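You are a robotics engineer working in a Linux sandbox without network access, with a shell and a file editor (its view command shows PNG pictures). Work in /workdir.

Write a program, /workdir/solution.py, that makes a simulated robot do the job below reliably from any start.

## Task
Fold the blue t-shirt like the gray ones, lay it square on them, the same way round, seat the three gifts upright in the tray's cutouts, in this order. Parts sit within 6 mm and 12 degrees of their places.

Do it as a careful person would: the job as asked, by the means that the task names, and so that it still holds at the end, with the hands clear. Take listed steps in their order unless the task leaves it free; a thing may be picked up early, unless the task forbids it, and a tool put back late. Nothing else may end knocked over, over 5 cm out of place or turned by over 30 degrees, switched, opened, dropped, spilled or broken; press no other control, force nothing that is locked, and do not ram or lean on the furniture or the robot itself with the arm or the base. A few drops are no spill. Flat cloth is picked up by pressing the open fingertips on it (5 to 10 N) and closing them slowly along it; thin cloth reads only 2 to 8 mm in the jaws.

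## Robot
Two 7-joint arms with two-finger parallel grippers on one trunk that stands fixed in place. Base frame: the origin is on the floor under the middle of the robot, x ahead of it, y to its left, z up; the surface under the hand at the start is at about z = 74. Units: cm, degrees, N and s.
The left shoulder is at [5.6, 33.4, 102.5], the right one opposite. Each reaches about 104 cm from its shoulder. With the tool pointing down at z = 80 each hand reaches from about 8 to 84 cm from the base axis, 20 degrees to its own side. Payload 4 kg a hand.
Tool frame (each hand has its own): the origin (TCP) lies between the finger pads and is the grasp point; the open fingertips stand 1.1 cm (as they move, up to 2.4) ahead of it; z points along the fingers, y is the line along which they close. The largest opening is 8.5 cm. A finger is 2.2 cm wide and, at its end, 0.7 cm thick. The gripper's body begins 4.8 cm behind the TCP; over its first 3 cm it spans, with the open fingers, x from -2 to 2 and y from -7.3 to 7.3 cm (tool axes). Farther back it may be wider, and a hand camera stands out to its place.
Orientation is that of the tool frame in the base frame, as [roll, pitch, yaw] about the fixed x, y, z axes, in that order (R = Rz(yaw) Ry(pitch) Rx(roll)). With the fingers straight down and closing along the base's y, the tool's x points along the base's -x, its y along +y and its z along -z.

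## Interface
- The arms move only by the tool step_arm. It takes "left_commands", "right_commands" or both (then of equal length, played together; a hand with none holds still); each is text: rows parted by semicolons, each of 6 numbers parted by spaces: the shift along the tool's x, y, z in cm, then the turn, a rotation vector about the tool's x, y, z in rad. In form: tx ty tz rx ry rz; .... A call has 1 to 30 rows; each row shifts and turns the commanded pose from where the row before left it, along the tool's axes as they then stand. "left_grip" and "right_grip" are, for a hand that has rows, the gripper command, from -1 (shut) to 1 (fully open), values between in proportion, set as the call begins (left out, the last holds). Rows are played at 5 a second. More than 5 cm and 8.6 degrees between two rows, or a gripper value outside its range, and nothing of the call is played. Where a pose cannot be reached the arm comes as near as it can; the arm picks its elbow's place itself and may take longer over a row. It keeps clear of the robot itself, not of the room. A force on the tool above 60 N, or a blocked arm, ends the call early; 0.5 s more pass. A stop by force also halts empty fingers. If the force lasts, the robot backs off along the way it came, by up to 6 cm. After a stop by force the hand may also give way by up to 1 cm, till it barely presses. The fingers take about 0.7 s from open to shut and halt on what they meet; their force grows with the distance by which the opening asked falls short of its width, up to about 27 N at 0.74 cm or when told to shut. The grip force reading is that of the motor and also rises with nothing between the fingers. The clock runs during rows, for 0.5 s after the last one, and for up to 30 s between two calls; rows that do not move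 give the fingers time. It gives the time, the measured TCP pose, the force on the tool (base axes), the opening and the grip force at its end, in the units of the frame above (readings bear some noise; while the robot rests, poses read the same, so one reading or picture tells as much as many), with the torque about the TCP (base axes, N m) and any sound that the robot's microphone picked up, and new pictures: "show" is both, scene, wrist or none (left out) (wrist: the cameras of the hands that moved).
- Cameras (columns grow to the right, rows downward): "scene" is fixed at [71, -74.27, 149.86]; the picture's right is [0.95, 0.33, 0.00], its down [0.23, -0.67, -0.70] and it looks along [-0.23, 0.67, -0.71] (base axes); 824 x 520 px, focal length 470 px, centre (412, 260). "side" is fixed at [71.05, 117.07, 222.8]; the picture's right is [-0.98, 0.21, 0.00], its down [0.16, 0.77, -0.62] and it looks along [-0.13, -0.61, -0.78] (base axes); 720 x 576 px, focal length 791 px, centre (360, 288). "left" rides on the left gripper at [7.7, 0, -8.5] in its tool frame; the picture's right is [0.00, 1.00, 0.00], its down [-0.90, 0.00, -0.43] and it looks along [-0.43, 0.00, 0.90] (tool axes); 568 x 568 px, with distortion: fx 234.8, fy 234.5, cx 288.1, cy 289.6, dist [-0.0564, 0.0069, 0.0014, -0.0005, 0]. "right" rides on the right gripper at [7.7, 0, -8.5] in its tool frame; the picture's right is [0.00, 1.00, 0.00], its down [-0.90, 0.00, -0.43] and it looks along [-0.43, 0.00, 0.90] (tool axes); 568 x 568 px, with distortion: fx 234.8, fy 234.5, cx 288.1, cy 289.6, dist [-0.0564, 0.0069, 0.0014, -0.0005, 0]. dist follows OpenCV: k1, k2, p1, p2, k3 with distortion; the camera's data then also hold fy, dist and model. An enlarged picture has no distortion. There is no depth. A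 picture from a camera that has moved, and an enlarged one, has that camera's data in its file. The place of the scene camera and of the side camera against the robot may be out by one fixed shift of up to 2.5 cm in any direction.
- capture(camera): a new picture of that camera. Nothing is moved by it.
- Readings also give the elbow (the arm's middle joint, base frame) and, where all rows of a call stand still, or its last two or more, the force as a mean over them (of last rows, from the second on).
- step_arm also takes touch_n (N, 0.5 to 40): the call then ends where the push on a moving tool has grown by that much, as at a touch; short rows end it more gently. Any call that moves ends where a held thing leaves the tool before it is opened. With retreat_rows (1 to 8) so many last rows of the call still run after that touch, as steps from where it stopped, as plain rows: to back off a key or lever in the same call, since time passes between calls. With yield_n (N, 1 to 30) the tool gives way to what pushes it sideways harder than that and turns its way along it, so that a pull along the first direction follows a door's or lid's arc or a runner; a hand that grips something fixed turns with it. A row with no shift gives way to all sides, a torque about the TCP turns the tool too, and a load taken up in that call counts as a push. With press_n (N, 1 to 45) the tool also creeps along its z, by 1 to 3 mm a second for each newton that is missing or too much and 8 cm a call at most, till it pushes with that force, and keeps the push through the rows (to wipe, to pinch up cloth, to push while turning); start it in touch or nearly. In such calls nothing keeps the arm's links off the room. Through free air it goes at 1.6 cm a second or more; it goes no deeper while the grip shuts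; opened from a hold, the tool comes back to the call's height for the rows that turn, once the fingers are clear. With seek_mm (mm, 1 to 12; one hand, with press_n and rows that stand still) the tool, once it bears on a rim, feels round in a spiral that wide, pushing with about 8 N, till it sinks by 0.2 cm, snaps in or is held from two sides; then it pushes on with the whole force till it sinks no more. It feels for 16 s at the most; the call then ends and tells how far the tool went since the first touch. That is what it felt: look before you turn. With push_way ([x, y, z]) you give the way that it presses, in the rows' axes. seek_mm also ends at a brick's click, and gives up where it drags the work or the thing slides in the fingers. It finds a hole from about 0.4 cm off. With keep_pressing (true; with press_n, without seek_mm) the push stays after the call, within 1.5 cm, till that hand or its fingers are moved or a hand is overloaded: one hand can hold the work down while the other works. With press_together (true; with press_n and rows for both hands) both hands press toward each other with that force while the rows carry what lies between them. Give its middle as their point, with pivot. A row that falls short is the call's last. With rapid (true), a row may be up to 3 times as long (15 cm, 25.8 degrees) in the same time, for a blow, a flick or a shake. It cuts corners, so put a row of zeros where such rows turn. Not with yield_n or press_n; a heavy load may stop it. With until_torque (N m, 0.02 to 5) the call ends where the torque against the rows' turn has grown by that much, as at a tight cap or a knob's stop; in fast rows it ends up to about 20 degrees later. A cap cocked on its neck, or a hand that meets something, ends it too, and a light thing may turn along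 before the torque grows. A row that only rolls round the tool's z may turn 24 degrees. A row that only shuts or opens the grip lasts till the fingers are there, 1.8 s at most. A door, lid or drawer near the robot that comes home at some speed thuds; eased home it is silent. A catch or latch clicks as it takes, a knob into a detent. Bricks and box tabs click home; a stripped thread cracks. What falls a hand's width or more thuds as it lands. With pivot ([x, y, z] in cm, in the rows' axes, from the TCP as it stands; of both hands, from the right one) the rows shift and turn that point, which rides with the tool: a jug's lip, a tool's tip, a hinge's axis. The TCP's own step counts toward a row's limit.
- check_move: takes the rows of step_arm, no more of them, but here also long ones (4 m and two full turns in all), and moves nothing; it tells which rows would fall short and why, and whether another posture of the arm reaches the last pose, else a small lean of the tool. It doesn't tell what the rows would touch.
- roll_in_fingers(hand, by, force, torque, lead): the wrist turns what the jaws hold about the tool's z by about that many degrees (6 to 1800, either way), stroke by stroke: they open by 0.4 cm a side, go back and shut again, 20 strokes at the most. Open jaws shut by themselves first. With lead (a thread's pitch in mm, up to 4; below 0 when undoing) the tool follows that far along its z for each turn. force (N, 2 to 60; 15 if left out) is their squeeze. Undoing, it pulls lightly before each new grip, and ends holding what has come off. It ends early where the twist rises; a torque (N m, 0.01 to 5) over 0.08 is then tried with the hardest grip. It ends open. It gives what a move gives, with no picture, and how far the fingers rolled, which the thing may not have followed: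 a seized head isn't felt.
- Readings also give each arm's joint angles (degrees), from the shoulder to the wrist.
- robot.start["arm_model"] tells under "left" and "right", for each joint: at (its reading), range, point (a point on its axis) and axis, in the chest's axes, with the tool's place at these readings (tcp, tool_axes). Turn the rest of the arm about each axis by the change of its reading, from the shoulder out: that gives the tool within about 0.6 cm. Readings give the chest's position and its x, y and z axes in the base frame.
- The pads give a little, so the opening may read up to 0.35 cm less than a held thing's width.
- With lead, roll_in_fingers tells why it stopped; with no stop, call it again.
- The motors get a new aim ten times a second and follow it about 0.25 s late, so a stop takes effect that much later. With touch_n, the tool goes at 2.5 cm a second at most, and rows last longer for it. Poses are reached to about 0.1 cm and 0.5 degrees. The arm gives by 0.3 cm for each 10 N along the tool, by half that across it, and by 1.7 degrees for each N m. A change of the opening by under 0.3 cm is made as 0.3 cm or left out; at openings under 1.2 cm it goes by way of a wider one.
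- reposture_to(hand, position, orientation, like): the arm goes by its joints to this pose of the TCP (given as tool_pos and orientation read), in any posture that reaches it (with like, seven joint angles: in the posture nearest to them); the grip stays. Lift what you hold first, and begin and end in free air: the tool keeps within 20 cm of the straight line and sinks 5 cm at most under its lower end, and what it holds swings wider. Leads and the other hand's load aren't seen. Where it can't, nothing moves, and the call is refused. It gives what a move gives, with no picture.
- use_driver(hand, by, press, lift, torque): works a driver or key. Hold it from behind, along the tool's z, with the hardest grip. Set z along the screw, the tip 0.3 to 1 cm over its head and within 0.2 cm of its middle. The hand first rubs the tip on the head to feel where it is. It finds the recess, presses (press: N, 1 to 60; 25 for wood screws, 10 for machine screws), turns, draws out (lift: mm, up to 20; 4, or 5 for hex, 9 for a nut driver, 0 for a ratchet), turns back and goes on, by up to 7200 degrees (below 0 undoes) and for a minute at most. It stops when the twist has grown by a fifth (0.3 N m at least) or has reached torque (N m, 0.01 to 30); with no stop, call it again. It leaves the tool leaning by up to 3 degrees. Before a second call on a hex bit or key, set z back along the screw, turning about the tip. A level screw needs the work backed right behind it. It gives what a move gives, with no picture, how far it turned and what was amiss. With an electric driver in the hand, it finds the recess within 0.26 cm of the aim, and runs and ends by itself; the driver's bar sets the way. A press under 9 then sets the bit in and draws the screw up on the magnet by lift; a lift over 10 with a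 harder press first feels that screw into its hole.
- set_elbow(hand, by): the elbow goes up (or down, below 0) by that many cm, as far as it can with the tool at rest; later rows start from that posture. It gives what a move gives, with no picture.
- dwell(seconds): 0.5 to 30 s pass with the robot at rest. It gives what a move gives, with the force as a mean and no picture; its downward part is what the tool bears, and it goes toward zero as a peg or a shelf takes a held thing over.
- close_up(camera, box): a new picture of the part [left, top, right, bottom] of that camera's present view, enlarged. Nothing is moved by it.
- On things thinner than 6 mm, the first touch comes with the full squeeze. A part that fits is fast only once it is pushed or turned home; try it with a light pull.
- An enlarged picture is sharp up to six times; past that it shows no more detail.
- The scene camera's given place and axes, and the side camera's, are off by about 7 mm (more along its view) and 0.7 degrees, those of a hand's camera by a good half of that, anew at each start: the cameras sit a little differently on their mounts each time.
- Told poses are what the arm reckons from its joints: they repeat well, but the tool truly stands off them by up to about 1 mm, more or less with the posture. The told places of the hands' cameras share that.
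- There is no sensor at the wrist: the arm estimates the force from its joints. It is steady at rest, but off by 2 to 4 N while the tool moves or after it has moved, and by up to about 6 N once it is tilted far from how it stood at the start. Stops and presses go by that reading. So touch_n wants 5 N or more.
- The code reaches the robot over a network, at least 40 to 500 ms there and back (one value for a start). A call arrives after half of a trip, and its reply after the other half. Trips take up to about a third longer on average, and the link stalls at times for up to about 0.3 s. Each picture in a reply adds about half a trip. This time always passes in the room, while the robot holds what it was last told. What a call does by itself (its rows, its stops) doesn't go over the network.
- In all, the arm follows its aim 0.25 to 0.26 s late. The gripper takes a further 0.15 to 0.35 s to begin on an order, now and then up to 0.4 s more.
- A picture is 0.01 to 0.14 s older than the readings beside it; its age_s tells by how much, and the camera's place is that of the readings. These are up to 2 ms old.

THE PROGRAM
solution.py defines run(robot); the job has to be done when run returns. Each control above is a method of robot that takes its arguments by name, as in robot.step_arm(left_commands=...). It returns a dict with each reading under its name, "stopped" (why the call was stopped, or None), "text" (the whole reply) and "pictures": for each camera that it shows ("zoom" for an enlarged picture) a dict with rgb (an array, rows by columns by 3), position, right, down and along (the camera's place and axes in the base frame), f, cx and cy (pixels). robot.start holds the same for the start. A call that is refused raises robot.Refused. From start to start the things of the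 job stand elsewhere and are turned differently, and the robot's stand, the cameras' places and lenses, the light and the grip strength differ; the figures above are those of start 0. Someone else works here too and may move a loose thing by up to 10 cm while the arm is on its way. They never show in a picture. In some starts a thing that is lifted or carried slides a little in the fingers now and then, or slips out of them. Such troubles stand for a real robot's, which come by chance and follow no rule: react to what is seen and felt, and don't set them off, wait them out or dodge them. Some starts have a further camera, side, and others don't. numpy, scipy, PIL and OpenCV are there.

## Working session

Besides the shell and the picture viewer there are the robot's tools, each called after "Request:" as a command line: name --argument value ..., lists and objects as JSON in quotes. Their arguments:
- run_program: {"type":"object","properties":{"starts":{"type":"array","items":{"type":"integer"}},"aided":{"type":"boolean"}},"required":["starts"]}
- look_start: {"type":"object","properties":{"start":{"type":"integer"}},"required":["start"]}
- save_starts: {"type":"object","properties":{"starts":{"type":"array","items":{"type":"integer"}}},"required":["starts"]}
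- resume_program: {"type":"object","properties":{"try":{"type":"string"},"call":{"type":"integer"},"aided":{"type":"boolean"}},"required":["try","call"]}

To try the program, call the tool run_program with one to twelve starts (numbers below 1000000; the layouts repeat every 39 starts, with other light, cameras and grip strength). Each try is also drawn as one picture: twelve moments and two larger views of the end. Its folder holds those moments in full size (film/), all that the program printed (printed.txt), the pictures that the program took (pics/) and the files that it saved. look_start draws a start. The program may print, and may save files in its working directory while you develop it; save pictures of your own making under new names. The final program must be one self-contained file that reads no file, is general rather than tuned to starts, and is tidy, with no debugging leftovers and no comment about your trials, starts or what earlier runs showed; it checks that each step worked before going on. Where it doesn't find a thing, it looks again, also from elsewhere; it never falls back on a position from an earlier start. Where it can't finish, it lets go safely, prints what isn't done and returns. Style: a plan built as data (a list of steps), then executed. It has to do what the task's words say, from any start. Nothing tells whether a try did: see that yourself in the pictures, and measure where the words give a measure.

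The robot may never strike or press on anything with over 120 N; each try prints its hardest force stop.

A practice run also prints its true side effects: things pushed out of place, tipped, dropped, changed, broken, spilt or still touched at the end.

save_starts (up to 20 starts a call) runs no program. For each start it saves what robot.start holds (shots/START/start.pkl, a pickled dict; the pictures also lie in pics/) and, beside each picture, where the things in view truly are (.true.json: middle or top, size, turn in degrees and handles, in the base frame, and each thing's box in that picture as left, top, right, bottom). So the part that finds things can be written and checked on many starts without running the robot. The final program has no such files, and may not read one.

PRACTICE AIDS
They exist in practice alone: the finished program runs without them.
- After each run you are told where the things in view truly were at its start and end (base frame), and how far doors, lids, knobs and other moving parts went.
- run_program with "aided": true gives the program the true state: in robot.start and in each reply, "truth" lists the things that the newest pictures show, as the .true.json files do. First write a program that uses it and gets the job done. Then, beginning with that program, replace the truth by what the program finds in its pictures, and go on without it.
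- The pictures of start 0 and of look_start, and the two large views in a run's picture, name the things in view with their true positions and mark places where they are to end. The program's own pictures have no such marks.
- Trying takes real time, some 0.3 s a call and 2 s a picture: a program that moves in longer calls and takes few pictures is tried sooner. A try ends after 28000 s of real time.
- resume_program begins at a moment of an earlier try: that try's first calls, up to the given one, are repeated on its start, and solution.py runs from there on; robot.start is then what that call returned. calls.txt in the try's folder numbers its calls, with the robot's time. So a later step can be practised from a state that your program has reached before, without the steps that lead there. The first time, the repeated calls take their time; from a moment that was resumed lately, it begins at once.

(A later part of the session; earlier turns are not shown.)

```bash
cd /workdir; cat src/d_things.py src/h_gifts.py
```

```text
# ---------------------------------------------------------------- seeing the gifts and their cutouts

@dataclass
class Gift:
    name: str
    length: float
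    width: float
    height: float
    period: float           # a turn by this much leaves it looking the same
    frame: Frame = None     # where it was last seen: heading to the purse's flap, or with a lying brush's top on the right
    upright: bool = True

    def outline(self):
        if self.length == self.width:
            return self.frame.to_base([self.width / 2 * way(angle) for angle in range(0, 360, 10)])
        return self.frame.to_base(along_ring(rectangle(self.length, self.width), 0.3))


def all_gifts():
    return {gift.name: gift for gift in (Gift("tin", 5.2, 5.2, 2.6, 1.0), Gift("purse", 6.6, 4.6, 2.2, 360.0),
                                         Gift("brush", 7.0, 3.0, 2.7, 180.0))}


def find_coloured(chart, allowed, gift):
    """The frame of the green tin or of the red purse."""
    green = (chart.green + 0.25 * chart.blue > 0.21) & (chart.blue > 0.2) & (chart.blue < SHIRT_BLUE)
    colour = green if gift.name == "tin" else chart.green < -0.33
    solid = chart.opened(ndimage.binary_fill_holes(chart.closed(chart.opened(colour, 0.15), 1.0)), 1.2)
    boxes = [(tight_box(chart.outline(patch, 0.1)), patch) for patch in chart.patches(solid & allowed, 12)]
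    boxes = [(abs(length - gift.length) + abs(width - gift.width), frame, patch) for (frame, length, width), patch in boxes]
    miss, frame, patch = min(boxes, key=lambda box: box[0], default=(np.inf, None, None))
    if miss > 4.0:
        raise NotInView(f"the {gift.name} is not in view")
    if gift.name == "tin":
        return Frame(chart.xy[patch].mean(0), 0.0)
    inner = ndimage.binary_erosion(patch, chart.disc(2.0))
    button = chart.xy[inner][ndimage.gaussian_filter(chart.bright, 0.25 * chart.scale)[inner].argmax()]
    return Frame(frame.origin, frame.angle + (180 if frame.to_local(button)[0] < 0 else 0))


def find_brush(chart, allowed, gift, angles, least=0.05):
    """The frame of the brown rectangle of the brush's size that has sharp edges all round."""
    brown = (np.abs(chart.green) < 0.3) & ((chart.blue < 0.4) | (chart.bright < -1.2))
    allowed = allowed & ndimage.binary_erosion(chart.closed(brown, 0.7) & chart.seen, chart.disc(1.8))
    slopes = np.array([np.gradient(layer) for layer in (chart.bright, chart.blue)]) * chart.scale
    size = int(4.6 * chart.scale)
    cells = (np.stack(np.indices((2 * size + 1,) * 2), -1) - size) / chart.scale
    blur, best = max(0.2, 1.3 / chart.scale), (0.0, None)
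    for angle in angles:
        score = allowed.astype(np.float32)
        for normal, half, run in ((angle, gift.length / 2, 1.1), (angle + 90, gift.width / 2 - 0.05, 3.0)):
            edges = np.minimum(np.hypot(*np.tensordot(way(normal), slopes, (0, 1))), 0.3 / blur).astype(np.float32)
            u, v = np.moveaxis(Frame(np.zeros(2), normal).to_local(cells), -1, 0)
            for side, end in rectangle(2 * half, run):
                piece = np.abs(v - end) < run / 2
                line, band = (np.exp(-((u - side) / spread) ** 2) * piece for spread in (blur, 3 * blur))
                kernel = (line / line.sum() - 0.7 * band / band.sum()) * blur
                score *= np.maximum(cv2.filter2D(edges, -1, kernel.astype(np.float32)), 0) ** (1 / 8)
        cell = np.unravel_index(score.argmax(), score.shape)
        best = max(best, (score[cell], Frame(chart.xy[cell], angle)), key=lambda entry: entry[0])
    if best[0] < least:
        raise NotInView("the brush is not in view")
    return best[1]


def find_gift(views, gift, tray, ruled_out):
    """Where the gift lies on the whole table, roughly; the pile's print and the cutouts would mislead."""
    chart = Chart(views, TABLE + gift.height + 0.4, (22, -55 if ruled_out else -25), (86, 78), 5)
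    uv = tray.to_local(chart.xy)
    light = chart.opened((chart.bright > -0.8) & (np.abs(chart.green) < 0.28) & chart.seen, 3)
    table = chart.closed(chart.patches(light, 0)[0], 9)
    for place in ruled_out:
        if place is not None:
            table &= np.linalg.norm(chart.xy - place, axis=-1) > 3
    if gift.name == "brush":
        dull = ndimage.gaussian_filter(chart.bright + 2 * chart.green, 0.5 * chart.scale) < -0.35
        gift.frame = find_brush(chart, table & dull & ~in_box(uv, (0, 0), np.add(TRAY_SIZE, 2)), gift,
                                range(0, 180, 9), 0.03)
    else:
        gift.frame = find_coloured(chart, table & ~in_box(uv, PILE_MIDDLE, (16.0, 17.0)), gift)


def measure_gift(view, gift):
    """Measures the gift in a view from straight above it."""
    middle = gift.frame.origin
    chart = Chart([view], TABLE + gift.height, middle - 8, middle + 8, 14)
    if gift.name != "brush":
        gift.frame = find_coloured(chart, chart.seen, gift)
        return
    near = np.linalg.norm(chart.xy - middle, axis=-1) < 4
    angle = find_brush(chart, near, gift, range(0, 180, 6)).angle
    frame = find_brush(chart, near, gift, np.arange(angle - 4, angle + 5))
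    uv = frame.to_local(chart.xy)
    halves = [np.mean(chart.bright[in_box(uv, (0, v), (5.0, 0.7))] < -1.25) for v in (0.75, -0.75)]
    gift.upright = max(halves) < 0.6
    gift.frame = Frame(frame.origin, frame.angle + (180 if halves[1] > halves[0] else 0))


def measure_cutout(view, place):
    """The box round what is darker than the insert at this place: its frame, length and width."""
    chart = Chart([view], INSERT_TOP, place.origin - 7, place.origin + 7, 16)
    uv = place.to_local(chart.xy)
    light = np.percentile(chart.bright[in_box(uv, (0, 0), (10.0, 9.0))], 85)
    darker = ndimage.binary_fill_holes(chart.bright < light - 0.33)
    for patch in chart.patches(chart.opened(darker, 0.4), 12):
        frame, length, width = tight_box(chart.outline(patch, 0.1))
        if dist(frame.origin, place.origin) < 3 and length < 9.5:
            if length - width < 1:
                return Frame(chart.xy[patch].mean(0), place.angle), length, width
            return Frame(frame.origin, place.angle + wrap(frame.angle - place.angle, 180)), length, width
    raise NotInView("a cutout is not in view")
# ---------------------------------------------------------------- seating the gifts

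SIGHT_DISTANCE = 23.0       # from the same distance straight above, a camera errs by the same shift everywhere
GRIP_DEPTH = 1.0            # the fingers hold no more of a gift than stands out of its cutout
ABOVE_BOARD = TABLE + 1.45
TRAY_FLOOR = TABLE + 0.2
ABOVE_PILE = TABLE + 15.0


def sight(job, hand, point, swing=0.0):
    """A close view with the hand's camera straight above the point."""
    heading = outward(hand, point)
    poses = [Pose(point + [0, 0, SIGHT_DISTANCE], heading + swing, lean * way(heading)) for lean in range(0, 31, 3)]
    poses = [pose.shifted(-pose.R @ CAMERA_PLACE) for pose in poses]
    job.reach(hand, next((pose for pose in poses if within_reach(hand, pose)), poses[-1]))
    return job.eyes.zoom(hand, [point + at(8 * way(angle), 0) for angle in range(0, 360, 30)])


def see_gift(job, gift, hand=None):
    """Measures the gift from close by, after a search if it is not where it was; returns the hand that looked."""
    ruled_out = []
    for _ in range(4):
        try:
            if gift.frame is None:
                find_gift(job.overviews(len(ruled_out)), gift, job.tray, ruled_out)
            looker = hand or ("left" if gift.frame.origin[1] > job.relay[1] + 8 else "right")
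            for _ in range(3):
                before = gift.frame.origin
                measure_gift(sight(job, looker, at(before, TABLE + gift.height)), gift)
                if dist(before, gift.frame.origin) < 1.0:
                    return looker
        except NotInView:
            ruled_out.append(gift.frame and gift.frame.origin)
            gift.frame = hand = None
    raise Trouble(f"the {gift.name} is nowhere to be seen")


def locate_gifts(job):
    """Finds the gifts, and a free place within both arms' reach where one hand can leave them to the other."""
    views = job.find_tray()
    job.room = Room(views, job.tray)
    places = [np.array([x, y], float) for x in range(40, 57, 2) for y in range(-14, 23, 2)]
    places = [xy for xy in places if all(within_reach(hand, Pose(at(xy, TABLE + 10))) for hand in HANDS)]
    job.relay = max(places, key=lambda xy: min(job.room.clearance(xy), 15) - 0.1 * dist(xy, (48, 0)))
    for gift in job.gifts.values():
        gift.frame = None
        with suppress(NotInView):
            find_gift(views, gift, job.tray, [])
        see_gift(job, gift)


def calibrate(job, hand):
    """Finds how far the hand's camera sits off its told place, by looking at the tin from two opposite sides."""
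    tin, places, axes = job.gifts["tin"], [], []
    point = at(tin.frame.origin, TABLE + tin.height)
    for swing in (-90, 90):
        measure_gift(sight(job, hand, point, swing), tin)
        places.append(tin.frame.origin)
        axes.append(job.arms.pose(hand).R[:2, :2])
    shift = np.linalg.solve(axes[0] - axes[1], places[1] - places[0])
    if np.linalg.norm(shift) > 1.4:
        raise Trouble("the tin has moved between two looks")
    job.eyes.shift[hand] += at(shift, 0) @ CAMERA_AXES


def grasp_pose(xy, z, yaw, lean, span):
    """The pose in which jaws shut on that span reach down to height z, leaning about the line along which they close."""
    return Pose(at(xy, z + 1.1 * math.sin(math.radians(abs(lean)))), yaw, lean * way(yaw), tips_ahead(span))


def detour(job, start, end):
    """The corners by which a low path from one place to another keeps clear of the pile."""
    def effort(corners):
        points = [job.tray.to_local(start), *corners, job.tray.to_local(end)]
        legs = list(zip(points, points[1:]))
        return sum(dist(a, b) * (1 + 20 * in_box(np.linspace(a, b, 40), PILE_MIDDLE, np.add(PILE_SIZE, 10)).mean()) + 1
                   for a, b in legs)
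    corners = [(u, v) for u in (13.0, -24.0) for v in (17.0, -17.0)]
    best = min((route for count in range(3) for route in permutations(corners, count)), key=effort)
    return [job.tray.to_base(corner) for corner in best]


def check_hold(job, hand, gift, span):
    if abs(job.arms.width(hand) + 0.15 - span) > 0.75:
        raise Trouble(f"the {hand} hand does not hold the {gift.name}")


def take(job, hand, gift, pose, span):
    arms = job.arms
    arms.settle(hand, [pose.raised(7.0), pose.raised(3.0)], min(span + 2.6, FULL_OPENING))
    if arms.move({hand: pose}, step=0.5, touch_n=7):
        arms.move({hand: arms.aim[hand].raised(0.4)})
    arms.grip({hand: 0.0})
    check_hold(job, hand, gift, span)


def carry(job, hand, goal, z):
    """Takes what the hand holds round the pile to above the goal, with the TCP at height z."""
    start = job.arms.aim[hand]
    corners = detour(job, start.p[:2], goal.p[:2])
    route = [Pose(at(start.p, z), start.yaw, start.lean)] + [Pose(at(xy, z), goal.yaw, goal.lean) for xy in corners]
    job.arms.go({hand: route + [Pose(at(goal.p, z), goal.yaw, goal.lean)]}, step=3.0)


def let_go(job, hand, span):
    """Opens the jaws a little, and takes the hand straight up."""
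    arms = job.arms
    arms.grip({hand: min(span + 1.4, FULL_OPENING)})
    start = arms.aim[hand]
    rise = arms.routes({hand: [(at(start.p, max(ABOVE_PILE, start.p[2] + 5)), start.yaw)]}, keep_lean=True)
    arms.go({hand: [start.raised(1.5), start.raised(4.0)] + rise[hand]})


def set_down(job, hand, gift, pose, span, highest):
    """Lowers the gift till it stands on the table, which it meets at most that far above the pose."""
    job.arms.go({hand: pose.raised(highest + 0.5)}, step=2.0)
    check_hold(job, hand, gift, span)
    job.arms.move({hand: pose.raised(-0.6)}, step=0.25, touch_n=6)
    let_go(job, hand, span)


def askew(job, gift, angle):
    """How far that heading is from the one in which the right hand wants the gift."""
    return abs(wrap(angle - outward("right", job.relay), gift.period if gift.upright else 360))


def plan_relay(job, hand, gift):
    """The poses to take the gift and to put it down at the relay place, and the span that the jaws shut on."""
    frame, offers = gift.frame, []
    pile = job.tray.to_base(PILE_MIDDLE + along_ring(rectangle(*np.add(PILE_SIZE, 4)), 0.5))
    others = cKDTree(np.vstack([pile] + [each.outline() for each in job.gifts.values() if each is not gift and each.frame]))
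    here, there = outward(hand, frame.origin), outward(hand, job.relay)
    for swing in range(0, 360, 15 if gift.length == gift.width else 90):
        yaw, span = here + wrap(frame.angle + swing - here), gift.length if swing % 180 else gift.width
        fingers = [(u, side * (span / 2 + v)) for u in (-1.1, 0, 1.1) for v in np.arange(0.5, 2.6, 0.5) for side in (1, -1)]
        room = others.query(Frame(frame.origin, yaw).to_base(fingers))[0].min()
        cost = 10 * max(1.2 - room, 0) + (span - gift.width) + 0.01 * abs(yaw - here)
        if abs(yaw - here) <= MOST_YAW:
            offers += [(cost + 0.01 * abs(turn) + 0.1 * askew(job, gift, frame.angle + there + turn - yaw) + 0.2 * abs(lean),
                        yaw, there + turn, lean, span) for turn in range(-120, 121, 10) for lean in range(-24, 25, 6)]
    for _, yaw, last_yaw, lean, span in sorted(offers):
        first = grasp_pose(frame.origin, ABOVE_BOARD, yaw, lean, span)
        last = grasp_pose(job.relay, TABLE + 0.3, last_yaw, lean, span)
        if within_reach(hand, first.raised(6)) and within_reach(hand, last.raised(7)):
            return first, last, span
    raise Trouble(f"the {gift.name} is out of reach")


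def ready(job, gift):
    """Whether the gift lies on the bare table, near the relay place and turned to suit the right hand."""
    xy = gift.frame.origin
    return (job.room.clearance(xy) > 7 and within_reach("right", Pose(at(xy, TABLE + 12)))
            and dist(xy, job.relay) < (12 if gift.upright else 4) and askew(job, gift, gift.frame.angle) < (95 if gift.upright else 25))


def bring_gift(job, name):
    """Puts the gift down flat at the relay place."""
    gift = job.gifts[name]
    for _ in range(4):
        hand = see_gift(job, gift)
        if ready(job, gift):
            return
        first, last, span = plan_relay(job, hand, gift)
        take(job, hand, gift, first, span)
        carry(job, hand, last, first.p[2] + 5.0)
        gift.frame = Frame(job.relay, gift.frame.angle + last.yaw - first.yaw)
        set_down(job, hand, gift, last, span, 2.0)
    raise Trouble(f"the {name} does not lie where it should")


def stand_brush_up(job):
    """Takes a brush that lies on its side by its ends and rolls it onto its bristles."""
    brush, hand = job.gifts["brush"], "right"
    for _ in range(3):
        if brush.upright:
            return
        heading, ahead = outward(hand, brush.frame.origin), tips_ahead(brush.length) - 0.6
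        top = heading + wrap(brush.frame.angle - 90 - heading)
        first = Pose(at(brush.frame.to_base([0, -0.6]), TABLE + 1.6), top, -28 * way(top), ahead)
        last = Pose(at(brush.frame.origin, TABLE + 2.0), top, 58 * way(top), ahead)
        take(job, hand, brush, first, brush.length)
        job.arms.go({hand: [first.raised(4.0), last.raised(4.0)]})
        set_down(job, hand, brush, last, brush.length, 0.6)
        bring_gift(job, brush.name)
    raise Trouble("the brush does not stand upright")


def see_cutout(job, gift):
    """The cutout's frame and size, from close by."""
    place = Frame(job.tray.to_base(CUTOUT_MIDDLES[gift.name]), job.tray.angle)
    for _ in range(3):
        try:
            found = measure_cutout(sight(job, "right", at(place.origin, INSERT_TOP)), place)
        except NotInView:
            job.find_tray()
            place = Frame(job.tray.to_base(CUTOUT_MIDDLES[gift.name]), job.tray.angle)
            continue
        if dist(found[0].origin, place.origin) < 1.2:
            return found
        place = found[0]
    raise Trouble(f"the {gift.name}'s cutout is not in view")


def plan_seating(job, gift, cutout):
    """The poses to take the gift and to seat it, with the least lean that the reach allows."""
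    here, there = (outward("right", frame.origin) for frame in (gift.frame, cutout))
    yaws = here + wrap(gift.frame.angle - here, gift.period), there + wrap(cutout.angle - there)
    for lean in sorted(range(-24, 25, 3), key=abs):
        first, last = (grasp_pose(frame.origin, floor + gift.height - GRIP_DEPTH, yaw, lean, gift.width)
                       for frame, floor, yaw in zip((gift.frame, cutout), (TABLE, TRAY_FLOOR), yaws))
        if within_reach("right", first.raised(5)) and within_reach("right", last.raised(4)):
            return first, last
    raise Trouble(f"the {gift.name}'s cutout is out of reach")


def seat_gift(job, name):
    """Lowers the gift into its cutout, feeling for it if need be, and checks that it sits there."""
    gift, arms, hand = job.gifts[name], job.arms, "right"
    cutout, length, width = see_cutout(job, gift)
    if see_gift(job, gift) != hand or not (gift.upright and ready(job, gift)):
        raise Trouble(f"the {name} has been moved")
    first, last = plan_seating(job, gift, cutout)
    take(job, hand, gift, first, gift.width)
    carry(job, hand, last, last.p[2] + 4.2)
    gift.frame = cutout
    arms.settle(hand, [last.raised(INSERT_TOP - TRAY_FLOOR + 0.6)])
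    check_hold(job, hand, gift, gift.width)

    def sunk():
        return arms.pose(hand).p[2] < last.p[2] + 0.6

    arms.move({hand: last.raised(-0.3)}, step=0.25, touch_n=6)
    if not sunk():
        arms.play({hand: [arms.aim[hand]] * 3}, press_n=9, seek_mm=6, push_way=(-arms.aim[hand].R[2]).tolist())
    if not sunk():
        carry(job, hand, first, last.p[2] + 4.2)
        gift.frame = Frame(first.p[:2], first.yaw)
        set_down(job, hand, gift, first, gift.width, 1.0)
        raise Trouble(f"the {name} does not go into its cutout")
    let_go(job, hand, gift.width)
    filled, filled_length, filled_width = see_cutout(job, gift)
    if dist(filled.origin, cutout.origin) > 1.5 or max(filled_length - length, filled_width - width) > 0.55:
        raise Trouble(f"the {name} sits askew")
```

```bash
cd /workdir; cat src/d_shirt.py src/e_cloth.py src/f_job.py
```

```text
# ---------------------------------------------------------------- seeing the shirt

SHIRT_LENGTH, SHIRT_WIDTH = 43.0, 31.2
UNFOLDED = 30.0             # as a limit to the side, this folds nothing in
SHIRT_BLUE = 1.05           # only the shirt is bluer than this
SHIRT_HALF = np.array([(1.0, 0), (0, 4.7), (4, 12.9), (6, 16.9), (11, 23.2), (17.8, 19.4), (18.3, 15.6), (43, 15.6)])


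def shirt_outline(length=SHIRT_LENGTH, right=UNFOLDED, left=UNFOLDED, spacing=0.1):
    """The flat shirt's outline, u running from the collar to the hem, with what lies beyond the limits folded in."""
    ring = along_ring(np.vstack([SHIRT_HALF, SHIRT_HALF[:0:-1] * [1, -1]]), spacing)
    return np.clip(ring, [0, -right], [length, left])


@dataclass(eq=False)
class Corner:
    xy: np.ndarray
    inward: np.ndarray
    sharpness: float        # how far the outline turns here
    index: int

    def inside(self, depth):
        return self.xy + depth * self.inward


class Shirt:
    """The blue shirt as it lies, seen from above."""

    def __init__(self, views, z=TABLE + 0.4):
        self.chart = chart = Chart(views, z, *SURVEYED, 4)
        core = chart.opened(chart.blue > SHIRT_BLUE, 0.7)
        near = cv2.dilate(core.astype(np.uint8), chart.disc(1.2)) > 0
        patches = chart.patches(chart.closed(near & (chart.blue > 0.7), 0.7), 60)
        if not patches:
            raise NotInView("the blue shirt is not in view")
        self.mask = ndimage.binary_fill_holes(patches[0])
        self.area = chart.area(self.mask)
        self.middle = chart.xy[self.mask].mean(0)
        self.whole = not (ndimage.binary_dilation(self.mask, iterations=2) & ~chart.seen).any()
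        self.ring = chart.outline(self.mask)
        self.corners = self._corners()
        greener = chart.green > np.median(chart.green[self.mask]) + 0.1
        self.print_area = chart.area(chart.opened(greener & ndimage.binary_erosion(self.mask, iterations=3), 0.7))

    def _corners(self, reach=9):
        behind = self.ring - np.roll(self.ring, reach, axis=0)
        ahead = np.roll(self.ring, -reach, axis=0) - self.ring
        turning = np.degrees(np.arctan2(behind[:, 0] * ahead[:, 1] - behind[:, 1] * ahead[:, 0],
                                        (behind * ahead).sum(1)))
        turning = ndimage.gaussian_filter1d(turning, 1.0, mode="wrap")
        peaks = (turning == ndimage.maximum_filter1d(turning, 2 * reach + 1, mode="wrap")) & (turning > 35)
        return [Corner(self.ring[k], unit(unit(ahead[k]) - unit(behind[k])), turning[k], k)
                for k in np.flatnonzero(peaks)]

    def edge(self, start, end):
        """The outline from one corner on to another."""
        return np.roll(self.ring, -start.index, axis=0)[:(end.index - start.index) % len(self.ring) + 1]

    def hems(self):
        """Pairs of corners with a straight edge of the hem's length between them and the flanks beside, best first."""
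        found = []
        for a, b in permutations(self.corners, 2):
            length = dist(a.xy, b.xy)
            frame = Frame((a.xy + b.xy) / 2, bearing(b.xy - a.xy) + 90)
            bow = np.abs(frame.to_local(self.edge(a, b))[:, 0]).max()
            flanks = frame.to_local(self.ring[[a.index - 36, (b.index + 36) % len(self.ring)]])[:, 0].min()
            if abs(length - SHIRT_WIDTH) < 4.5 and bow < 2.5 and flanks > 6.3:
                found.append((bow + 0.4 * abs(length - SHIRT_WIDTH) - 0.5 * flanks, a, b, frame))
        return [entry[1:] for entry in sorted(found, key=lambda entry: entry[0])]

    def fit(self, start, length, right=UNFOLDED, left=UNFOLDED, upto=np.inf):
        """The frame near `start` in which the shirt's shape matches best, and how far off the worst twentieth is."""
        tree = cKDTree(shirt_outline(length, right, left))
        u, v = start.to_local(self.ring).T
        sleeves = (u < 21) & (((v > 11) & (left == UNFOLDED)) | ((v < -11) & (right == UNFOLDED)))
        ring = self.ring[~sleeves & (u < upto)]

        def framed(x):
            return Frame(start.origin + x[:2], start.angle + x[2])

        def misses(x):
            return tree.query(framed(x).to_local(ring))[0]

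        best = optimize.minimize(lambda x: np.log1p((misses(x) / 0.7) ** 2).mean(), np.zeros(3), method="Nelder-Mead",
                                 options={"initial_simplex": np.vstack([np.zeros(3), np.diag([1.5, 1.5, 4.0])]),
                                          "xatol": 0.03, "fatol": 1e-3}).x
        return framed(best), float(np.percentile(misses(best), 95))

    def flat(self, allowed):
        """The frame at the collar and the length if the shirt lies spread out, else None."""
        for _, _, hem in self.hems():
            length = hem.to_local(self.ring)[:, 0].max()
            frame, _ = self.fit(Frame(hem.to_base([length, 0]), wrap(hem.angle + 180)), length)
            frame, miss = self.fit(frame, length)
            u, v = frame.to_local(self.ring).T
            shoulders = min(v[u < 16].max(), -v[u < 16].min())
            if length > SHIRT_LENGTH - 4 and miss < allowed and shoulders > SHIRT_WIDTH / 2 - 0.5:
                return frame, length
        return None
# ---------------------------------------------------------------- handling cloth

PINCH_AHEAD = 2.4           # pinched cloth sits this far ahead of the TCP
HELD_WIDTH = 0.06           # shut jaws read less than this when they are empty


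@dataclass
class Spot:
    """A place to pinch: the jaws should close along the direction `across`, the more strictly the higher `care`."""
    xy: np.ndarray
    across: float
    care: float = 0.1
    scoop: float = 0.0      # the fingers lean this far towards `across`, so that the outer one reaches the table


def pinch_offers(hand, spot, z, turn):
    """Poses with the fingertips at height z beside the spot, from which the hand can still turn by `turn`."""
    heading, offers = outward(hand, spot.xy), []
    for swing in range(-180, 180, 15):
        yaw = heading + wrap(spot.across + 90 + swing - heading)
        if abs(yaw - heading) <= MOST_YAW:
            strain = max(abs(yaw - heading), abs(yaw + turn - heading))
            scoop = spot.scoop * (way(spot.across) @ way(yaw + 90)) * way(yaw + 90)
            for lean in (-20, -10, 0, 6, 12, 18, 24, 30, 36, 42):
                cost = spot.care * abs(wrap(swing, 180)) + 0.6 * abs(lean) + 0.03 * strain + max(strain - 110, 0) / 3
                tips = at(spot.xy, z + 1.1 * math.sin(math.radians(abs(lean))))
                offers.append((cost, Pose(tips, yaw, lean * way(yaw) + scoop, PINCH_AHEAD)))
    return offers


class Cloth:
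    """Pinches cloth, carries it by its pinched points and lets it go."""

    def __init__(self, arms):
        self.arms = arms

    def tip(self, hand):
        return self.arms.aim[hand].point(PINCH_AHEAD)

    def plan_pinch(self, choices, z=TABLE + 0.1, turn=0.0):
        """The best poses for one of the choices, each of which gives some hands a spot."""
        plans = []
        for spots in choices:
            offers = {hand: pinch_offers(hand, spots[hand], z, turn) if hand in spots else [(0.0, self.arms.aim[hand])]
                      for hand in HANDS}
            try:
                poses, cost = cheapest(offers)
            except OutOfReach:
                continue
            plans.append((cost, {hand: poses[hand] for hand in spots}))
        if not plans:
            raise OutOfReach("the cloth is out of reach")
        return min(plans, key=lambda plan: plan[0])[1]

    def pinch(self, poses, middle, opening=3.0, hover=5.0, thickness=HELD_WIDTH):
        """Pinches with each hand; one that gets less than that thickness tries again nearer to the cloth's middle."""
        arms = self.arms
        routes = arms.routes({hand: [(pose.raised(hover).p, pose.yaw)] for hand, pose in poses.items()})
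        arms.go({hand: routes[hand][:-1] + [pose.raised(hover), pose.raised(2.0)] for hand, pose in poses.items()},
                {hand: opening for hand in poses})
        self._press_and_shut(poses)
        thin = [hand for hand in poses if arms.width(hand) < thickness]
        if thin:
            again = {hand: poses[hand].shifted(at(0.8 * unit(middle - poses[hand].p[:2]), -0.2)) for hand in thin}
            arms.grip({hand: opening + 1.0 for hand in thin})
            arms.go({hand: [arms.aim[hand].raised(2.5), again[hand].raised(2.5)] for hand in thin})
            self._press_and_shut(again)
        self.check(poses)

    def _press_and_shut(self, poses):
        arms = self.arms
        if arms.move(poses, step=0.5, touch_n=15):
            for hand in poses:
                if arms.force(hand)[2] < 8:
                    arms.move({hand: poses[hand]}, step=0.5, touch_n=8)
        arms.grip({hand: 0.0 for hand in poses})

    def check(self, hands):
        for hand in hands:
            if self.arms.width(hand) < HELD_WIDTH:
                raise Trouble(f"the {hand} hand holds no cloth")

    def carry(self, paths, step=4.0, keep_lean=False):
        """Moves the pinched points along paths[hand], a list of (point, yaw)."""
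        self.arms.go(self.arms.routes(paths, PINCH_AHEAD, keep_lean), step=step)
        self.check(paths)

    def release(self, hands, opening=3.5):
        """Opens the jaws and goes straight up, so that cloth which clings to a finger falls back in its place."""
        arms = self.arms
        arms.grip({hand: opening for hand in hands})
        starts = {hand: arms.aim[hand] for hand in hands}
        rise = arms.routes({hand: [(at(start.p, max(start.p[2] + 6, TABLE + 26)), start.yaw)]
                            for hand, start in starts.items()}, keep_lean=True)
        arms.move({hand: [start.raised(2.0), start.raised(4.5)] + rise[hand] for hand, start in starts.items()})

    def fold(self, goals, height):
        """Takes each pinched point in an arc to goals[hand], and lets go."""
        paths = {}
        for hand, goal in goals.items():
            start = at(self.tip(hand)[:2], TABLE + 0.6)
            rise = height * dist(start[:2], goal[:2]) / 2
            paths[hand] = [(start + (goal - start) * (1 - way(angle)[0]) / 2 + [0, 0, rise * way(angle)[1]],
                            self.arms.aim[hand].yaw) for angle in np.linspace(0, 180, 8)[1:]]
        self.carry(paths, step=3.0, keep_lean=True)
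        self.release(goals)


class Line:
    """The line between both hands' pinches; its heading has the left hand on the left."""

    def __init__(self, cloth):
        self.cloth = cloth
        self._measure()

    def _measure(self):
        left, right = (self.cloth.tip(hand) for hand in HANDS)
        self.middle, self.half = (left + right) / 2, dist(left[:2], right[:2]) / 2
        self.heading = wrap(bearing(left - right) - 90)
        self.yaws = {hand: self.cloth.arms.aim[hand].yaw - self.heading for hand in HANDS}

    def _paths(self, legs):
        paths = {hand: [] for hand in HANDS}
        for middle, heading, half in legs:
            pieces = max(1, math.ceil(abs(heading - self.heading) / 25))
            for share in np.arange(1, pieces + 1) / pieces:
                place, angle, reach = (a + share * (b - a) for a, b in
                                       ((self.middle, middle), (self.heading, heading), (self.half, half)))
                for hand in HANDS:
                    paths[hand].append((place + at(SIDE[hand] * reach * way(angle + 90), 0), self.yaws[hand] + angle))
            self.middle, self.heading, self.half = middle, heading, half
        return paths

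    def carry(self, points, heading=None, half=None, step=4.0):
        """Takes the middle along the points; a new heading or length is taken up in the last leg."""
        last = (points[-1], self.heading if heading is None else heading, self.half if half is None else half)
        self.cloth.carry(self._paths([(point, self.heading, self.half) for point in points[:-1]] + [last]), step)

    def stretch(self, most):
        """Parts the hands till the cloth is taut, and eases it a little."""
        arms = self.cloth.arms
        arms.move(arms.routes(self._paths([(self.middle, self.heading, most / 2)]), PINCH_AHEAD, keep_lean=True),
                  step=0.5, touch_n=6)
        self._measure()
        self.cloth.check(HANDS)
        self.half -= 0.7
# ---------------------------------------------------------------- the job's state

LOOK_HEIGHT = 116.0


def other(hand):
    return HANDS[1 - HANDS.index(hand)]


class Job:
    """The robot's parts and what is known of the table."""

    def __init__(self, robot):
        self.arms = Arms(robot)
        self.eyes = Eyes(self.arms)
        self.cloth = Cloth(self.arms)
        self.tray = self.pile = self.room = self.work = self.relay = self.shirt = self.shirt_frame = None
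        self.gifts = all_gifts()
        self.shirt_xy, self.shirt_length = None, SHIRT_LENGTH

    def put_hands(self, places, **options):
        """Takes the empty hands to places high above the table, and unwinds the arms there if need be."""
        arms = self.arms
        routes = arms.routes({hand: [(np.array(place, float), 0.0)] for hand, place in places.items()})
        stopped = arms.move(routes, **options)
        for hand in places:
            if stopped or arms.twisted(hand):
                arms.reposture(hand, routes[hand][-1])

    def park(self, hands=HANDS):
        places = {hand: [40, 48 * SIDE[hand], 108] for hand in hands}
        if any(dist(self.arms.aim[hand].p, place) > 3 for hand, place in places.items()):
            self.put_hands(places)

    def reach(self, hand, pose):
        """Takes one empty hand to a pose above the things on the table, with the other hand out of the way."""
        self.park([other(hand)])
        route = self.arms.routes({hand: [(pose.p, pose.yaw)]})[hand][:-1] + [pose] * 2
        if self.arms.move({hand: route}) or self.arms.twisted(hand):
            self.arms.reposture(hand, pose)

    def hover(self, xy, z=LOOK_HEIGHT, hand=None):
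        """Brings a camera above the place and the other hand out of the way; returns the camera's hand."""
        hand = hand or ("left" if xy[1] > 0 else "right")
        aside = SIDE[other(hand)] * max(SIDE[other(hand)] * xy[1] + 38, 20)
        self.put_hands({hand: [min(xy[0] - 6, 58), xy[1], z], other(hand): [42, aside, 108]})
        return hand

    def overviews(self, attempt=0):
        """Both cameras' views of the whole table; each further attempt looks from elsewhere."""
        x, y = ((48, 30), (42, 20), (54, 40))[attempt % 3]
        self.put_hands({hand: [x, y * SIDE[hand], LOOK_HEIGHT] for hand in HANDS})
        return [self.eyes.view(hand) for hand in HANDS]

    def find_tray(self):
        """Finds the tray on the whole table; returns the views that show it."""
        for attempt in range(3):
            with suppress(NotInView):
                views = self.overviews(attempt)
                self.tray = find_tray(views)
                return views
        raise Trouble("the tray is nowhere to be seen")

    def look_at_shirt(self, z=TABLE + 0.4):
        """The shirt from straight above; where it is not wholly in view, it is looked for on the whole table."""
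        for attempt in range(3):
            try:
                view = self.eyes.zoom_on(self.hover(self.shirt_xy), self.shirt_xy, 30)
                shirt = Shirt([view], z)
                centred = dist(shirt.middle, self.shirt_xy) < 12
                self.shirt_xy = shirt.middle
                if (shirt.whole and centred) or attempt == 2:
                    self.shirt = shirt
                    self.room.update(view)
                    return shirt
            except NotInView:
                self.shirt_xy = Shirt(self.overviews(attempt), z).middle
        raise Trouble("the blue shirt is not in view")


def survey(job):
    """Finds the tray, the shirt and a free place to fold it."""
    for hand in sorted(HANDS, key=lambda hand: -abs(job.arms.aim[hand].p[1])):
        job.arms.reposture(hand, Pose([48, 30 * SIDE[hand], LOOK_HEIGHT]))
    views = job.find_tray()
    job.room, brush = Room(views, job.tray), job.gifts["brush"]
    with suppress(NotInView):
        find_gift(views, brush, job.tray, [])
        job.room.add(brush.outline())
    job.work = job.room.place_for(shirt_outline(spacing=1.0))
    job.shirt_xy = Shirt(views).middle
```

```bash
cd /workdir; cat src/g_fold.py src/i_plan.py
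```

```text
# ---------------------------------------------------------------- spreading the shirt

HANG_HEIGHT = TABLE + 46.0
FINGER_ROOM = 3.2           # a pinch keeps this far from the tray, the board and the gifts


def inner_points(job):
    return job.shirt.chart.xy[ndimage.binary_erosion(job.shirt.mask, job.shirt.chart.disc(1.5))]


def clear_point(job, xy, farthest=3.5):
    """This point of the shirt or, where that leaves the fingers no room, the nearest one that does; else None."""
    points = np.vstack([xy, inner_points(job)])
    gaps = np.where(job.room.clearance(points) >= FINGER_ROOM, np.linalg.norm(points - xy, axis=1), np.inf)
    return points[gaps.argmin()] if gaps.min() <= farthest else None


def corner_spot(job, corner):
    xy = clear_point(job, corner.inside(1.8))
    return None if xy is None else Spot(xy, bearing(corner.inward) + 90)


def either_way(first, second):
    return [{"left": first, "right": second}, {"left": second, "right": first}]


def hang_up(job, poses, longest, hover):
    """Pinches two points and holds the shirt up by them, taut, above the near end of the work place."""
    job.cloth.pinch(poses, job.shirt.middle, hover=hover)
    line = Line(job.cloth)
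    above = np.minimum((line.middle[:2] + job.shirt.middle) / 2, [56, 90])
    line.carry([line.middle + [0, 0, 6], at(above, HANG_HEIGHT - 8)], step=4.5)
    line.carry([at((above + job.work.to_base([8, 0])) / 2, HANG_HEIGHT + 3), at(job.work.to_base([8, 0]), HANG_HEIGHT)],
               heading=job.work.angle, step=4.5)
    line.stretch(longest)
    return line


def hang_by_hem(job, hem, left_corner=None):
    first, second, frame = hem
    spots = [Spot(clear_point(job, corner.xy + 1.6 * unit(frame.origin - corner.xy) + 0.9 * way(frame.angle), np.inf),
                  frame.angle, care=0.5) for corner in (first, second)]
    choices = either_way(*spots)
    if left_corner is not None:
        choices = [min(choices, key=lambda choice: dist(choice["left"].xy, left_corner))]
    else:
        choices = [choice for choice in choices if choice["left"].xy[1] > choice["right"].xy[1] - 10]
    turn = job.work.angle - wrap(bearing(choices[0]["left"].xy - choices[0]["right"].xy) - 90)
    return hang_up(job, job.cloth.plan_pinch(choices, turn=turn if len(choices) == 1 else 0.0), SHIRT_WIDTH + 2, 7.0)


def lay_flat(job, line):
    """Draws the hanging shirt out over the work place, collar first."""
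    end = SHIRT_LENGTH - 2.0
    line.carry([at(job.work.to_base([u, 0]), TABLE + z)
                for u, z in ((-4, 45), (-4, 42), (14.5, 21), (end - 5.5, 5), (end, 1.3))], step=3.5)
    job.cloth.release(HANDS)


def lay_sideways(job, line):
    """Puts the hem down across the work place, so that the hands can swap corners; returns the right hand's corner."""
    towards = -1.0 if job.work.origin[1] > 0 else 1.0
    line.carry([at(job.work.to_base([20, -11 * towards]), HANG_HEIGHT - 1)], heading=job.work.angle + 90 * towards)
    line.carry([at(job.work.to_base([20, v * towards]), TABLE + z) for v, z in ((-6, 30), (0, 12), (9, 4), (13, 1.5))])
    corner = job.cloth.tip("right")[:2]
    job.cloth.release(HANDS)
    return corner


def shake_out(job, corners):
    """Hangs the shirt up by two corners and lays it down again; returns where these have come to lie."""
    choices = [choice for choice in either_way(*(corner_spot(job, corner) for corner in corners))
               if choice["left"].xy[1] > choice["right"].xy[1] - 6]
    poses = job.cloth.plan_pinch(choices)
    if max(np.linalg.norm(pose.lean) for pose in poses.values()) > 37:
        raise OutOfReach("the corners are out of reach")
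    line = hang_up(job, poses, 52.0, 14.0)
    line.carry([at(job.work.to_base([u, 0]), TABLE + z) for u, z in ((0, 42), (10, 26), (30, 10))])
    line.carry([at(job.work.to_base([41, 0]), TABLE + 2.5)], half=min(line.half, 15.0))
    places = [job.cloth.tip(hand)[:2] for hand in HANDS]
    job.cloth.release(HANDS)
    return places


def fetch(job, corners):
    """Lifts the shirt clear by one point, a corner if it can, and draws it out across the work place."""
    z = TABLE + 0.1
    if corners:
        spot = corner_spot(job, min(sharpest(corners), key=lambda corner: dist(corner.xy, job.work.origin)))
    else:
        spot = Spot(clear_point(job, job.work.origin, 99.0), 0.0, care=0.0)
    if spot.xy is None:
        points, back = inner_points(job), job.tray.to_base(np.subtract(PILE_MIDDLE, (8, 0)))
        spot, z = Spot(points[np.linalg.norm(points - back, axis=1).argmin()], job.tray.angle), PILE_TOP + 0.2
    hand = "left" if spot.xy[1] > job.work.origin[1] else "right"
    job.park([other(hand)])
    poses = job.cloth.plan_pinch([{hand: spot}], z)
    job.cloth.pinch(poses, job.shirt.middle, hover=14.0)
    above = np.minimum(job.shirt.middle, [52, 90])
    points = [job.cloth.tip(hand) + [0, 0, 8], at(above, TABLE + 45), at(above, TABLE + 60)]
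    points += [at(job.work.to_base([u, v * SIDE[hand]]), TABLE + z)
               for u, v, z in ((8, 8, 60), (1, -12, 55), (3, -11, 46), (24, 0, 22), (45, 11, 2))]
    job.cloth.carry({hand: [(point, poses[hand].yaw) for point in points]}, step=4.5)
    job.cloth.release([hand])


def sharpest(corners):
    ranked = sorted(corners, key=lambda corner: -corner.sharpness)
    return ranked[:2] + [corner for corner in ranked[2:] if corner.sharpness > 63]


def pick_corners(corners, laid):
    """The two sharp corners farthest apart; or, after a pair was tried, the corner that hung lowest and its opposite."""
    if laid is None:
        return max(combinations(sharpest(corners), 2), key=lambda pair: dist(pair[0].xy, pair[1].xy))
    across = way(bearing(laid[0] - laid[1]) + 90)
    new = max(corners, key=lambda corner: abs((corner.xy - laid[0]) @ across) + 0.1 * corner.sharpness)
    far = max(laid, key=lambda place: dist(place, new.xy))
    return new, min((corner for corner in corners if corner is not new),
                    key=lambda corner: dist(corner.xy, far) - 0.03 * corner.sharpness)


def spread_shirt(job):
    """Brings the shirt flat and face down into the work place, collar towards the robot."""
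    laid = left_corner = None
    hem_tries, two_handed = 0, True
    for _ in range(18):
        shirt = job.look_at_shirt()
        flat, face_up = shirt.flat(1.4 + 0.3 * hem_tries), shirt.print_area > 5
        if flat and not face_up and abs(wrap(flat[0].angle - job.work.angle)) < 20 and dist(flat[0].origin, job.work.origin) < 7:
            job.shirt_frame, job.shirt_length = flat
            return
        corners = [corner for corner in shirt.corners if corner_spot(job, corner)]
        hems = [hem for hem in shirt.hems() if two_handed and hem[0] in corners and hem[1] in corners]
        in_line = hems and abs(wrap(hems[0][2].angle + 180 - job.work.angle)) < 20
        in_middle = job.room.clearance(shirt.middle) > 0 and shirt.middle[1] > job.tray.origin[1]
        try:
            if in_line and face_up and shirt.area > 1150:
                left_corner, hem_tries = lay_sideways(job, hang_by_hem(job, hems[0])), 0
            elif hems and hem_tries < 3:
                hem_tries += 1
                lay_flat(job, hang_by_hem(job, hems[0], left_corner))
                laid = left_corner = None
            elif two_handed and in_middle and len(corners) > 1:
                hem_tries, left_corner = 0, None
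                laid = shake_out(job, pick_corners(corners, laid))
            else:
                hem_tries, left_corner, laid = 0, None, None
                fetch(job, corners)
            job.shirt_xy, two_handed = job.work.to_base([21, 0]), True
        except Trouble as trouble:
            print(f"spreading the shirt: {trouble}")
            put_shirt_down(job)
            laid = left_corner = None
            two_handed = not isinstance(trouble, OutOfReach)
    raise Trouble("the shirt does not lie flat")


def put_shirt_down(job):
    """Lowers whatever cloth the hands still hold onto the work place and lets go."""
    arms = job.arms
    holding = [hand for hand in HANDS if HELD_WIDTH < arms.width(hand) < 1.5]
    high = any(job.cloth.tip(hand)[2] > TABLE + 12 for hand in holding)
    if high and len(holding) == 1:
        hand = holding[0]
        job.park([other(hand)])
        points = [at(job.work.to_base([u, v * SIDE[hand]]), TABLE + z)
                  for u, v, z in ((10, 6, 58), (1, -12, 55), (3, -11, 46), (24, 0, 22), (45, 11, 2))]
        arms.move(arms.routes({hand: [(point, arms.aim[hand].yaw) for point in points]}, PINCH_AHEAD))
    elif high:
        arms.move(arms.routes({hand: [(at(job.work.to_base([u, 10 * SIDE[hand]]), TABLE + z), 0.0)
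                                      for u, z in ((5, 45), (38, 3))] for hand in HANDS}, PINCH_AHEAD))
    job.cloth.release(HANDS)


# ---------------------------------------------------------------- folding the shirt

HALF_FOLDED = 8.1           # the flaps stay shut where they meet, and the bundle spreads a little on the pile
FOLD_TAKES = 0.8            # a fold comes to lie this much farther in than midway between pinch and release


def refit(job, what, allowed, *shape):
    """Looks at the shirt and checks it against the shape that it should have by now."""
    shirt = job.look_at_shirt(TABLE + 0.8)
    job.shirt_frame, miss = shirt.fit(job.shirt_frame, *shape)
    if miss > allowed:
        raise Trouble(f"{what} is off by {miss:.1f} cm")


def sleeve_spot(job, side):
    """The outermost point of the sleeve that leaves the fingers room, in the shirt's frame."""
    chart, frame = job.shirt.chart, job.shirt_frame
    xy = chart.xy[ndimage.binary_erosion(job.shirt.mask, chart.disc(2.6))]
    u, v = frame.to_local(xy).T
    merit = side * v - 0.25 * np.abs(u - 12.5) - 3 * np.maximum(FINGER_ROOM + 0.2 - job.room.clearance(xy), 0)
    return xy[np.argmax(np.where((u > 7) & (u < 20), merit, -np.inf))]


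def hem_spot(job, side):
    """A point just inside the hem's corner."""
    uv = job.shirt_frame.to_local(job.shirt.ring) * [1, side]
    corner = uv[np.argmax(uv.sum(1))]
    return clear_point(job, job.shirt_frame.to_base((corner - [1.6, 0.7]) * [1, side]), np.inf)


def fold_side(job, hand):
    """Folds the sleeve and the side that lie towards this hand in over the back."""
    side, frame, cloth = SIDE[hand], job.shirt_frame, job.cloth
    sleeve, hem = Spot(sleeve_spot(job, side), frame.angle + 90, 0.8), Spot(hem_spot(job, side), frame.angle + 90, 0.2)
    sleeve_goal, hem_goal = (
        at(frame.to_base(frame.to_local(spot.xy) * [1, -1] + [0, 2 * side * (HALF_FOLDED + FOLD_TAKES)]), TABLE + z)
        for spot, z in ((sleeve, 2.4 if hand == "left" else 1.6), (hem, 1.6)))
    poses = {}
    with suppress(OutOfReach):
        poses = cloth.plan_pinch(either_way(sleeve, hem))
    at_sleeve = min(poses, key=lambda each: dist(poses[each].p[:2], sleeve.xy), default=None)
    if (poses and abs(wrap(poses[at_sleeve].yaw - frame.angle, 180)) < 20
            and max(np.linalg.norm(pose.lean) for pose in poses.values()) < 33):
        cloth.pinch(poses, job.shirt.middle)
        cloth.fold({at_sleeve: sleeve_goal, other(at_sleeve): hem_goal}, 0.62)
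    else:
        for goal in (sleeve_goal, hem_goal):
            if goal is hem_goal:
                job.look_at_shirt(TABLE + 0.8)
            spot = sleeve if goal is sleeve_goal else Spot(hem_spot(job, side), hem.across, hem.care)
            job.park([other(hand)])
            cloth.pinch(cloth.plan_pinch([{hand: spot}]), job.shirt.middle)
            cloth.fold({hand: goal}, 0.62)
    refit(job, f"the {hand} fold", 3.6, job.shirt_length, HALF_FOLDED, HALF_FOLDED if hand == "left" else UNFOLDED)


def end_spots(job, inset, **style):
    """A spot for each hand near the corners of the folded shirt's far end."""
    frame = job.shirt_frame
    u, v = frame.to_local(job.shirt.ring).T
    edges = dict(zip(("right", "left"), np.percentile(v[u > u.max() - 6], [6, 94])))
    spots = {}
    for hand in HANDS:
        across = edges[hand] - SIDE[hand] * 2.1
        end = u[np.abs(v - across) < 0.7].max()
        spots[hand] = Spot(frame.to_base([end - inset, across]), frame.angle + 180, care=0.35, **style)
    return spots


def fold_hem_up(job):
    """Folds the lower part up over the back, to the length of the gray shirts."""
    frame = job.shirt_frame = job.shirt.fit(job.shirt_frame, job.shirt_length, HALF_FOLDED, HALF_FOLDED, upto=26)[0]
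    cloth, length = job.cloth, PILE_SIZE[0]
    cloth.pinch(cloth.plan_pinch([end_spots(job, 1.4)]), job.shirt.middle, 4.0, thickness=0.2)
    held = {hand: frame.to_local(cloth.tip(hand)[:2]) for hand in HANDS}
    astray = np.mean([v for _, v in held.values()])
    cloth.fold({hand: at(frame.to_base([2 * (length + 0.3) - u, v - astray]), TABLE + 2.8)
                for hand, (u, v) in held.items()}, 0.72)
    refit(job, "the cross fold", 3.2, length, HALF_FOLDED + 0.5, HALF_FOLDED + 0.5)


def locate_pile(job):
    hand = job.hover(job.tray.origin, 110)
    view = job.eyes.view(hand)
    job.tray = find_tray([view])
    job.pile = find_pile(job.eyes.zoom_on(hand, job.tray.origin, 22), job.tray)


def stack_shirt(job):
    """Takes the folded shirt by its fold, so that it turns face up, and lays it on the pile, collar first."""
    locate_pile(job)
    frame, pile, cloth = job.shirt_frame, job.pile, job.cloth
    turn = wrap(pile.angle - frame.angle)
    cloth.pinch(cloth.plan_pinch([end_spots(job, 1.5, scoop=6)], TABLE + 0.3, turn), job.shirt.middle, 5.0,
                thickness=0.5)
    held = {hand: frame.to_local(cloth.tip(hand)[:2]) + [0, 0.2 * SIDE[hand]] for hand in HANDS}
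    yaws = {hand: job.arms.aim[hand].yaw for hand in HANDS}
    clear = PILE_TOP + 4.0
    cloth.carry({hand: [(at(frame.to_base([u * along, v]), z + u * up), yaws[hand])
                        for along, up, z in ((0.9, 0.3, TABLE + 1), (0.55, 0.8, TABLE + 2), (0.4, 1, clear))]
                 for hand, (u, v) in held.items()}, step=3.5)
    collar, drag = PILE_SIZE[0] / 2 + 1.3, 2.0
    Line(cloth).carry([at(pile.to_base([collar + drag, 0]), clear + np.mean([u for u, _ in held.values()]))],
                      frame.angle + turn, step=3.5)
    cloth.carry({hand: [(at(pile.to_base([collar + drag * up - u * along, v]), PILE_TOP + 1.6 + u * up), yaws[hand] + turn)
                        for along, up in ((0, 1), (0.35, 0.72), (0.7, 0.36), (0.9, 0.12), (1, 0))]
                 for hand, (u, v) in held.items()}, step=2.5)
    cloth.release(HANDS, 5.0)
    job.shirt_xy = pile.origin


def square_shirt(job):
    """Checks that the shirt lies face up with its edges over those of the pile."""
    shirt = job.look_at_shirt(PILE_TOP + 1.0)
    uv = job.pile.to_local(shirt.ring)
    beyond = np.concatenate([uv.max(0), -uv.min(0)]) - np.tile(PILE_SIZE, 2) / 2
    if beyond.max() > 2.0 or beyond.min() < -2.6 or shirt.print_area < 5:
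        raise Trouble("the shirt does not lie square on the pile")
# ---------------------------------------------------------------- the plan

@dataclass
class Step:
    """Each action checks its own outcome; after trouble the plan goes back to the step `redo`, or tries this one again."""
    name: str
    action: Callable
    args: tuple = ()
    redo: str = ""
    tries: int = 4


SPREAD = "spread the shirt out face down"
PLAN = [
    Step("look over the table", survey),
    Step(SPREAD, spread_shirt, tries=2),
    Step("fold the shirt's right side in", fold_side, ("right",), SPREAD),
    Step("fold the shirt's left side in", fold_side, ("left",), SPREAD),
    Step("fold the shirt's hem up", fold_hem_up, (), SPREAD),
    Step("lay the shirt on the pile", stack_shirt, (), SPREAD),
    Step("square the shirt with the pile", square_shirt, (), SPREAD),
    Step("find the gifts", locate_gifts),
    Step("calibrate the left camera", calibrate, ("left",), "find the gifts"),
    Step("bring the tin", bring_gift, ("tin",), tries=6),
    Step("calibrate the right camera", calibrate, ("right",), "bring the tin"),
    Step("seat the tin", seat_gift, ("tin",), "bring the tin", 6),
    Step("bring the purse", bring_gift, ("purse",), tries=6),
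    Step("seat the purse", seat_gift, ("purse",), "bring the purse", 6),
    Step("bring the brush", bring_gift, ("brush",), tries=6),
    Step("stand the brush up", stand_brush_up, (), "bring the brush"),
    Step("seat the brush", seat_gift, ("brush",), "bring the brush", 6),
    Step("take the hands away", Job.park),
]


def empty_hands(job):
    """Puts down whatever the hands hold, lets go and lifts them clear."""
    arms = job.arms
    for hand in HANDS:
        if arms.width(hand) > 2.0 and arms.reading[hand + "_gripper_force"] > 8:
            start = arms.aim[hand]
            arms.move({hand: start.raised(TABLE + 0.5 - start.point(PINCH_AHEAD)[2])}, step=0.4, touch_n=6)
            let_go(job, hand, arms.width(hand))
    put_shirt_down(job)


def run(robot):
    job = Job(robot)
    names, failures, index = [step.name for step in PLAN], Counter(), 0
    while index < len(PLAN):
        step = PLAN[index]
        try:
            step.action(job, *step.args)
            index += 1
        except (Trouble, robot.Refused) as trouble:
            print(f"{step.name}: {trouble}")
            with suppress(Trouble, robot.Refused):
                empty_hands(job)
            failures[step.name] += 1
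            if failures[step.name] >= step.tries:
                with suppress(Trouble, robot.Refused):
                    job.park()
                print("Not done: " + "; ".join(names[index:]))
                return
            index = names.index(step.redo or step.name)
    print("The shirt lies folded on the pile and the three gifts are seated.")
```

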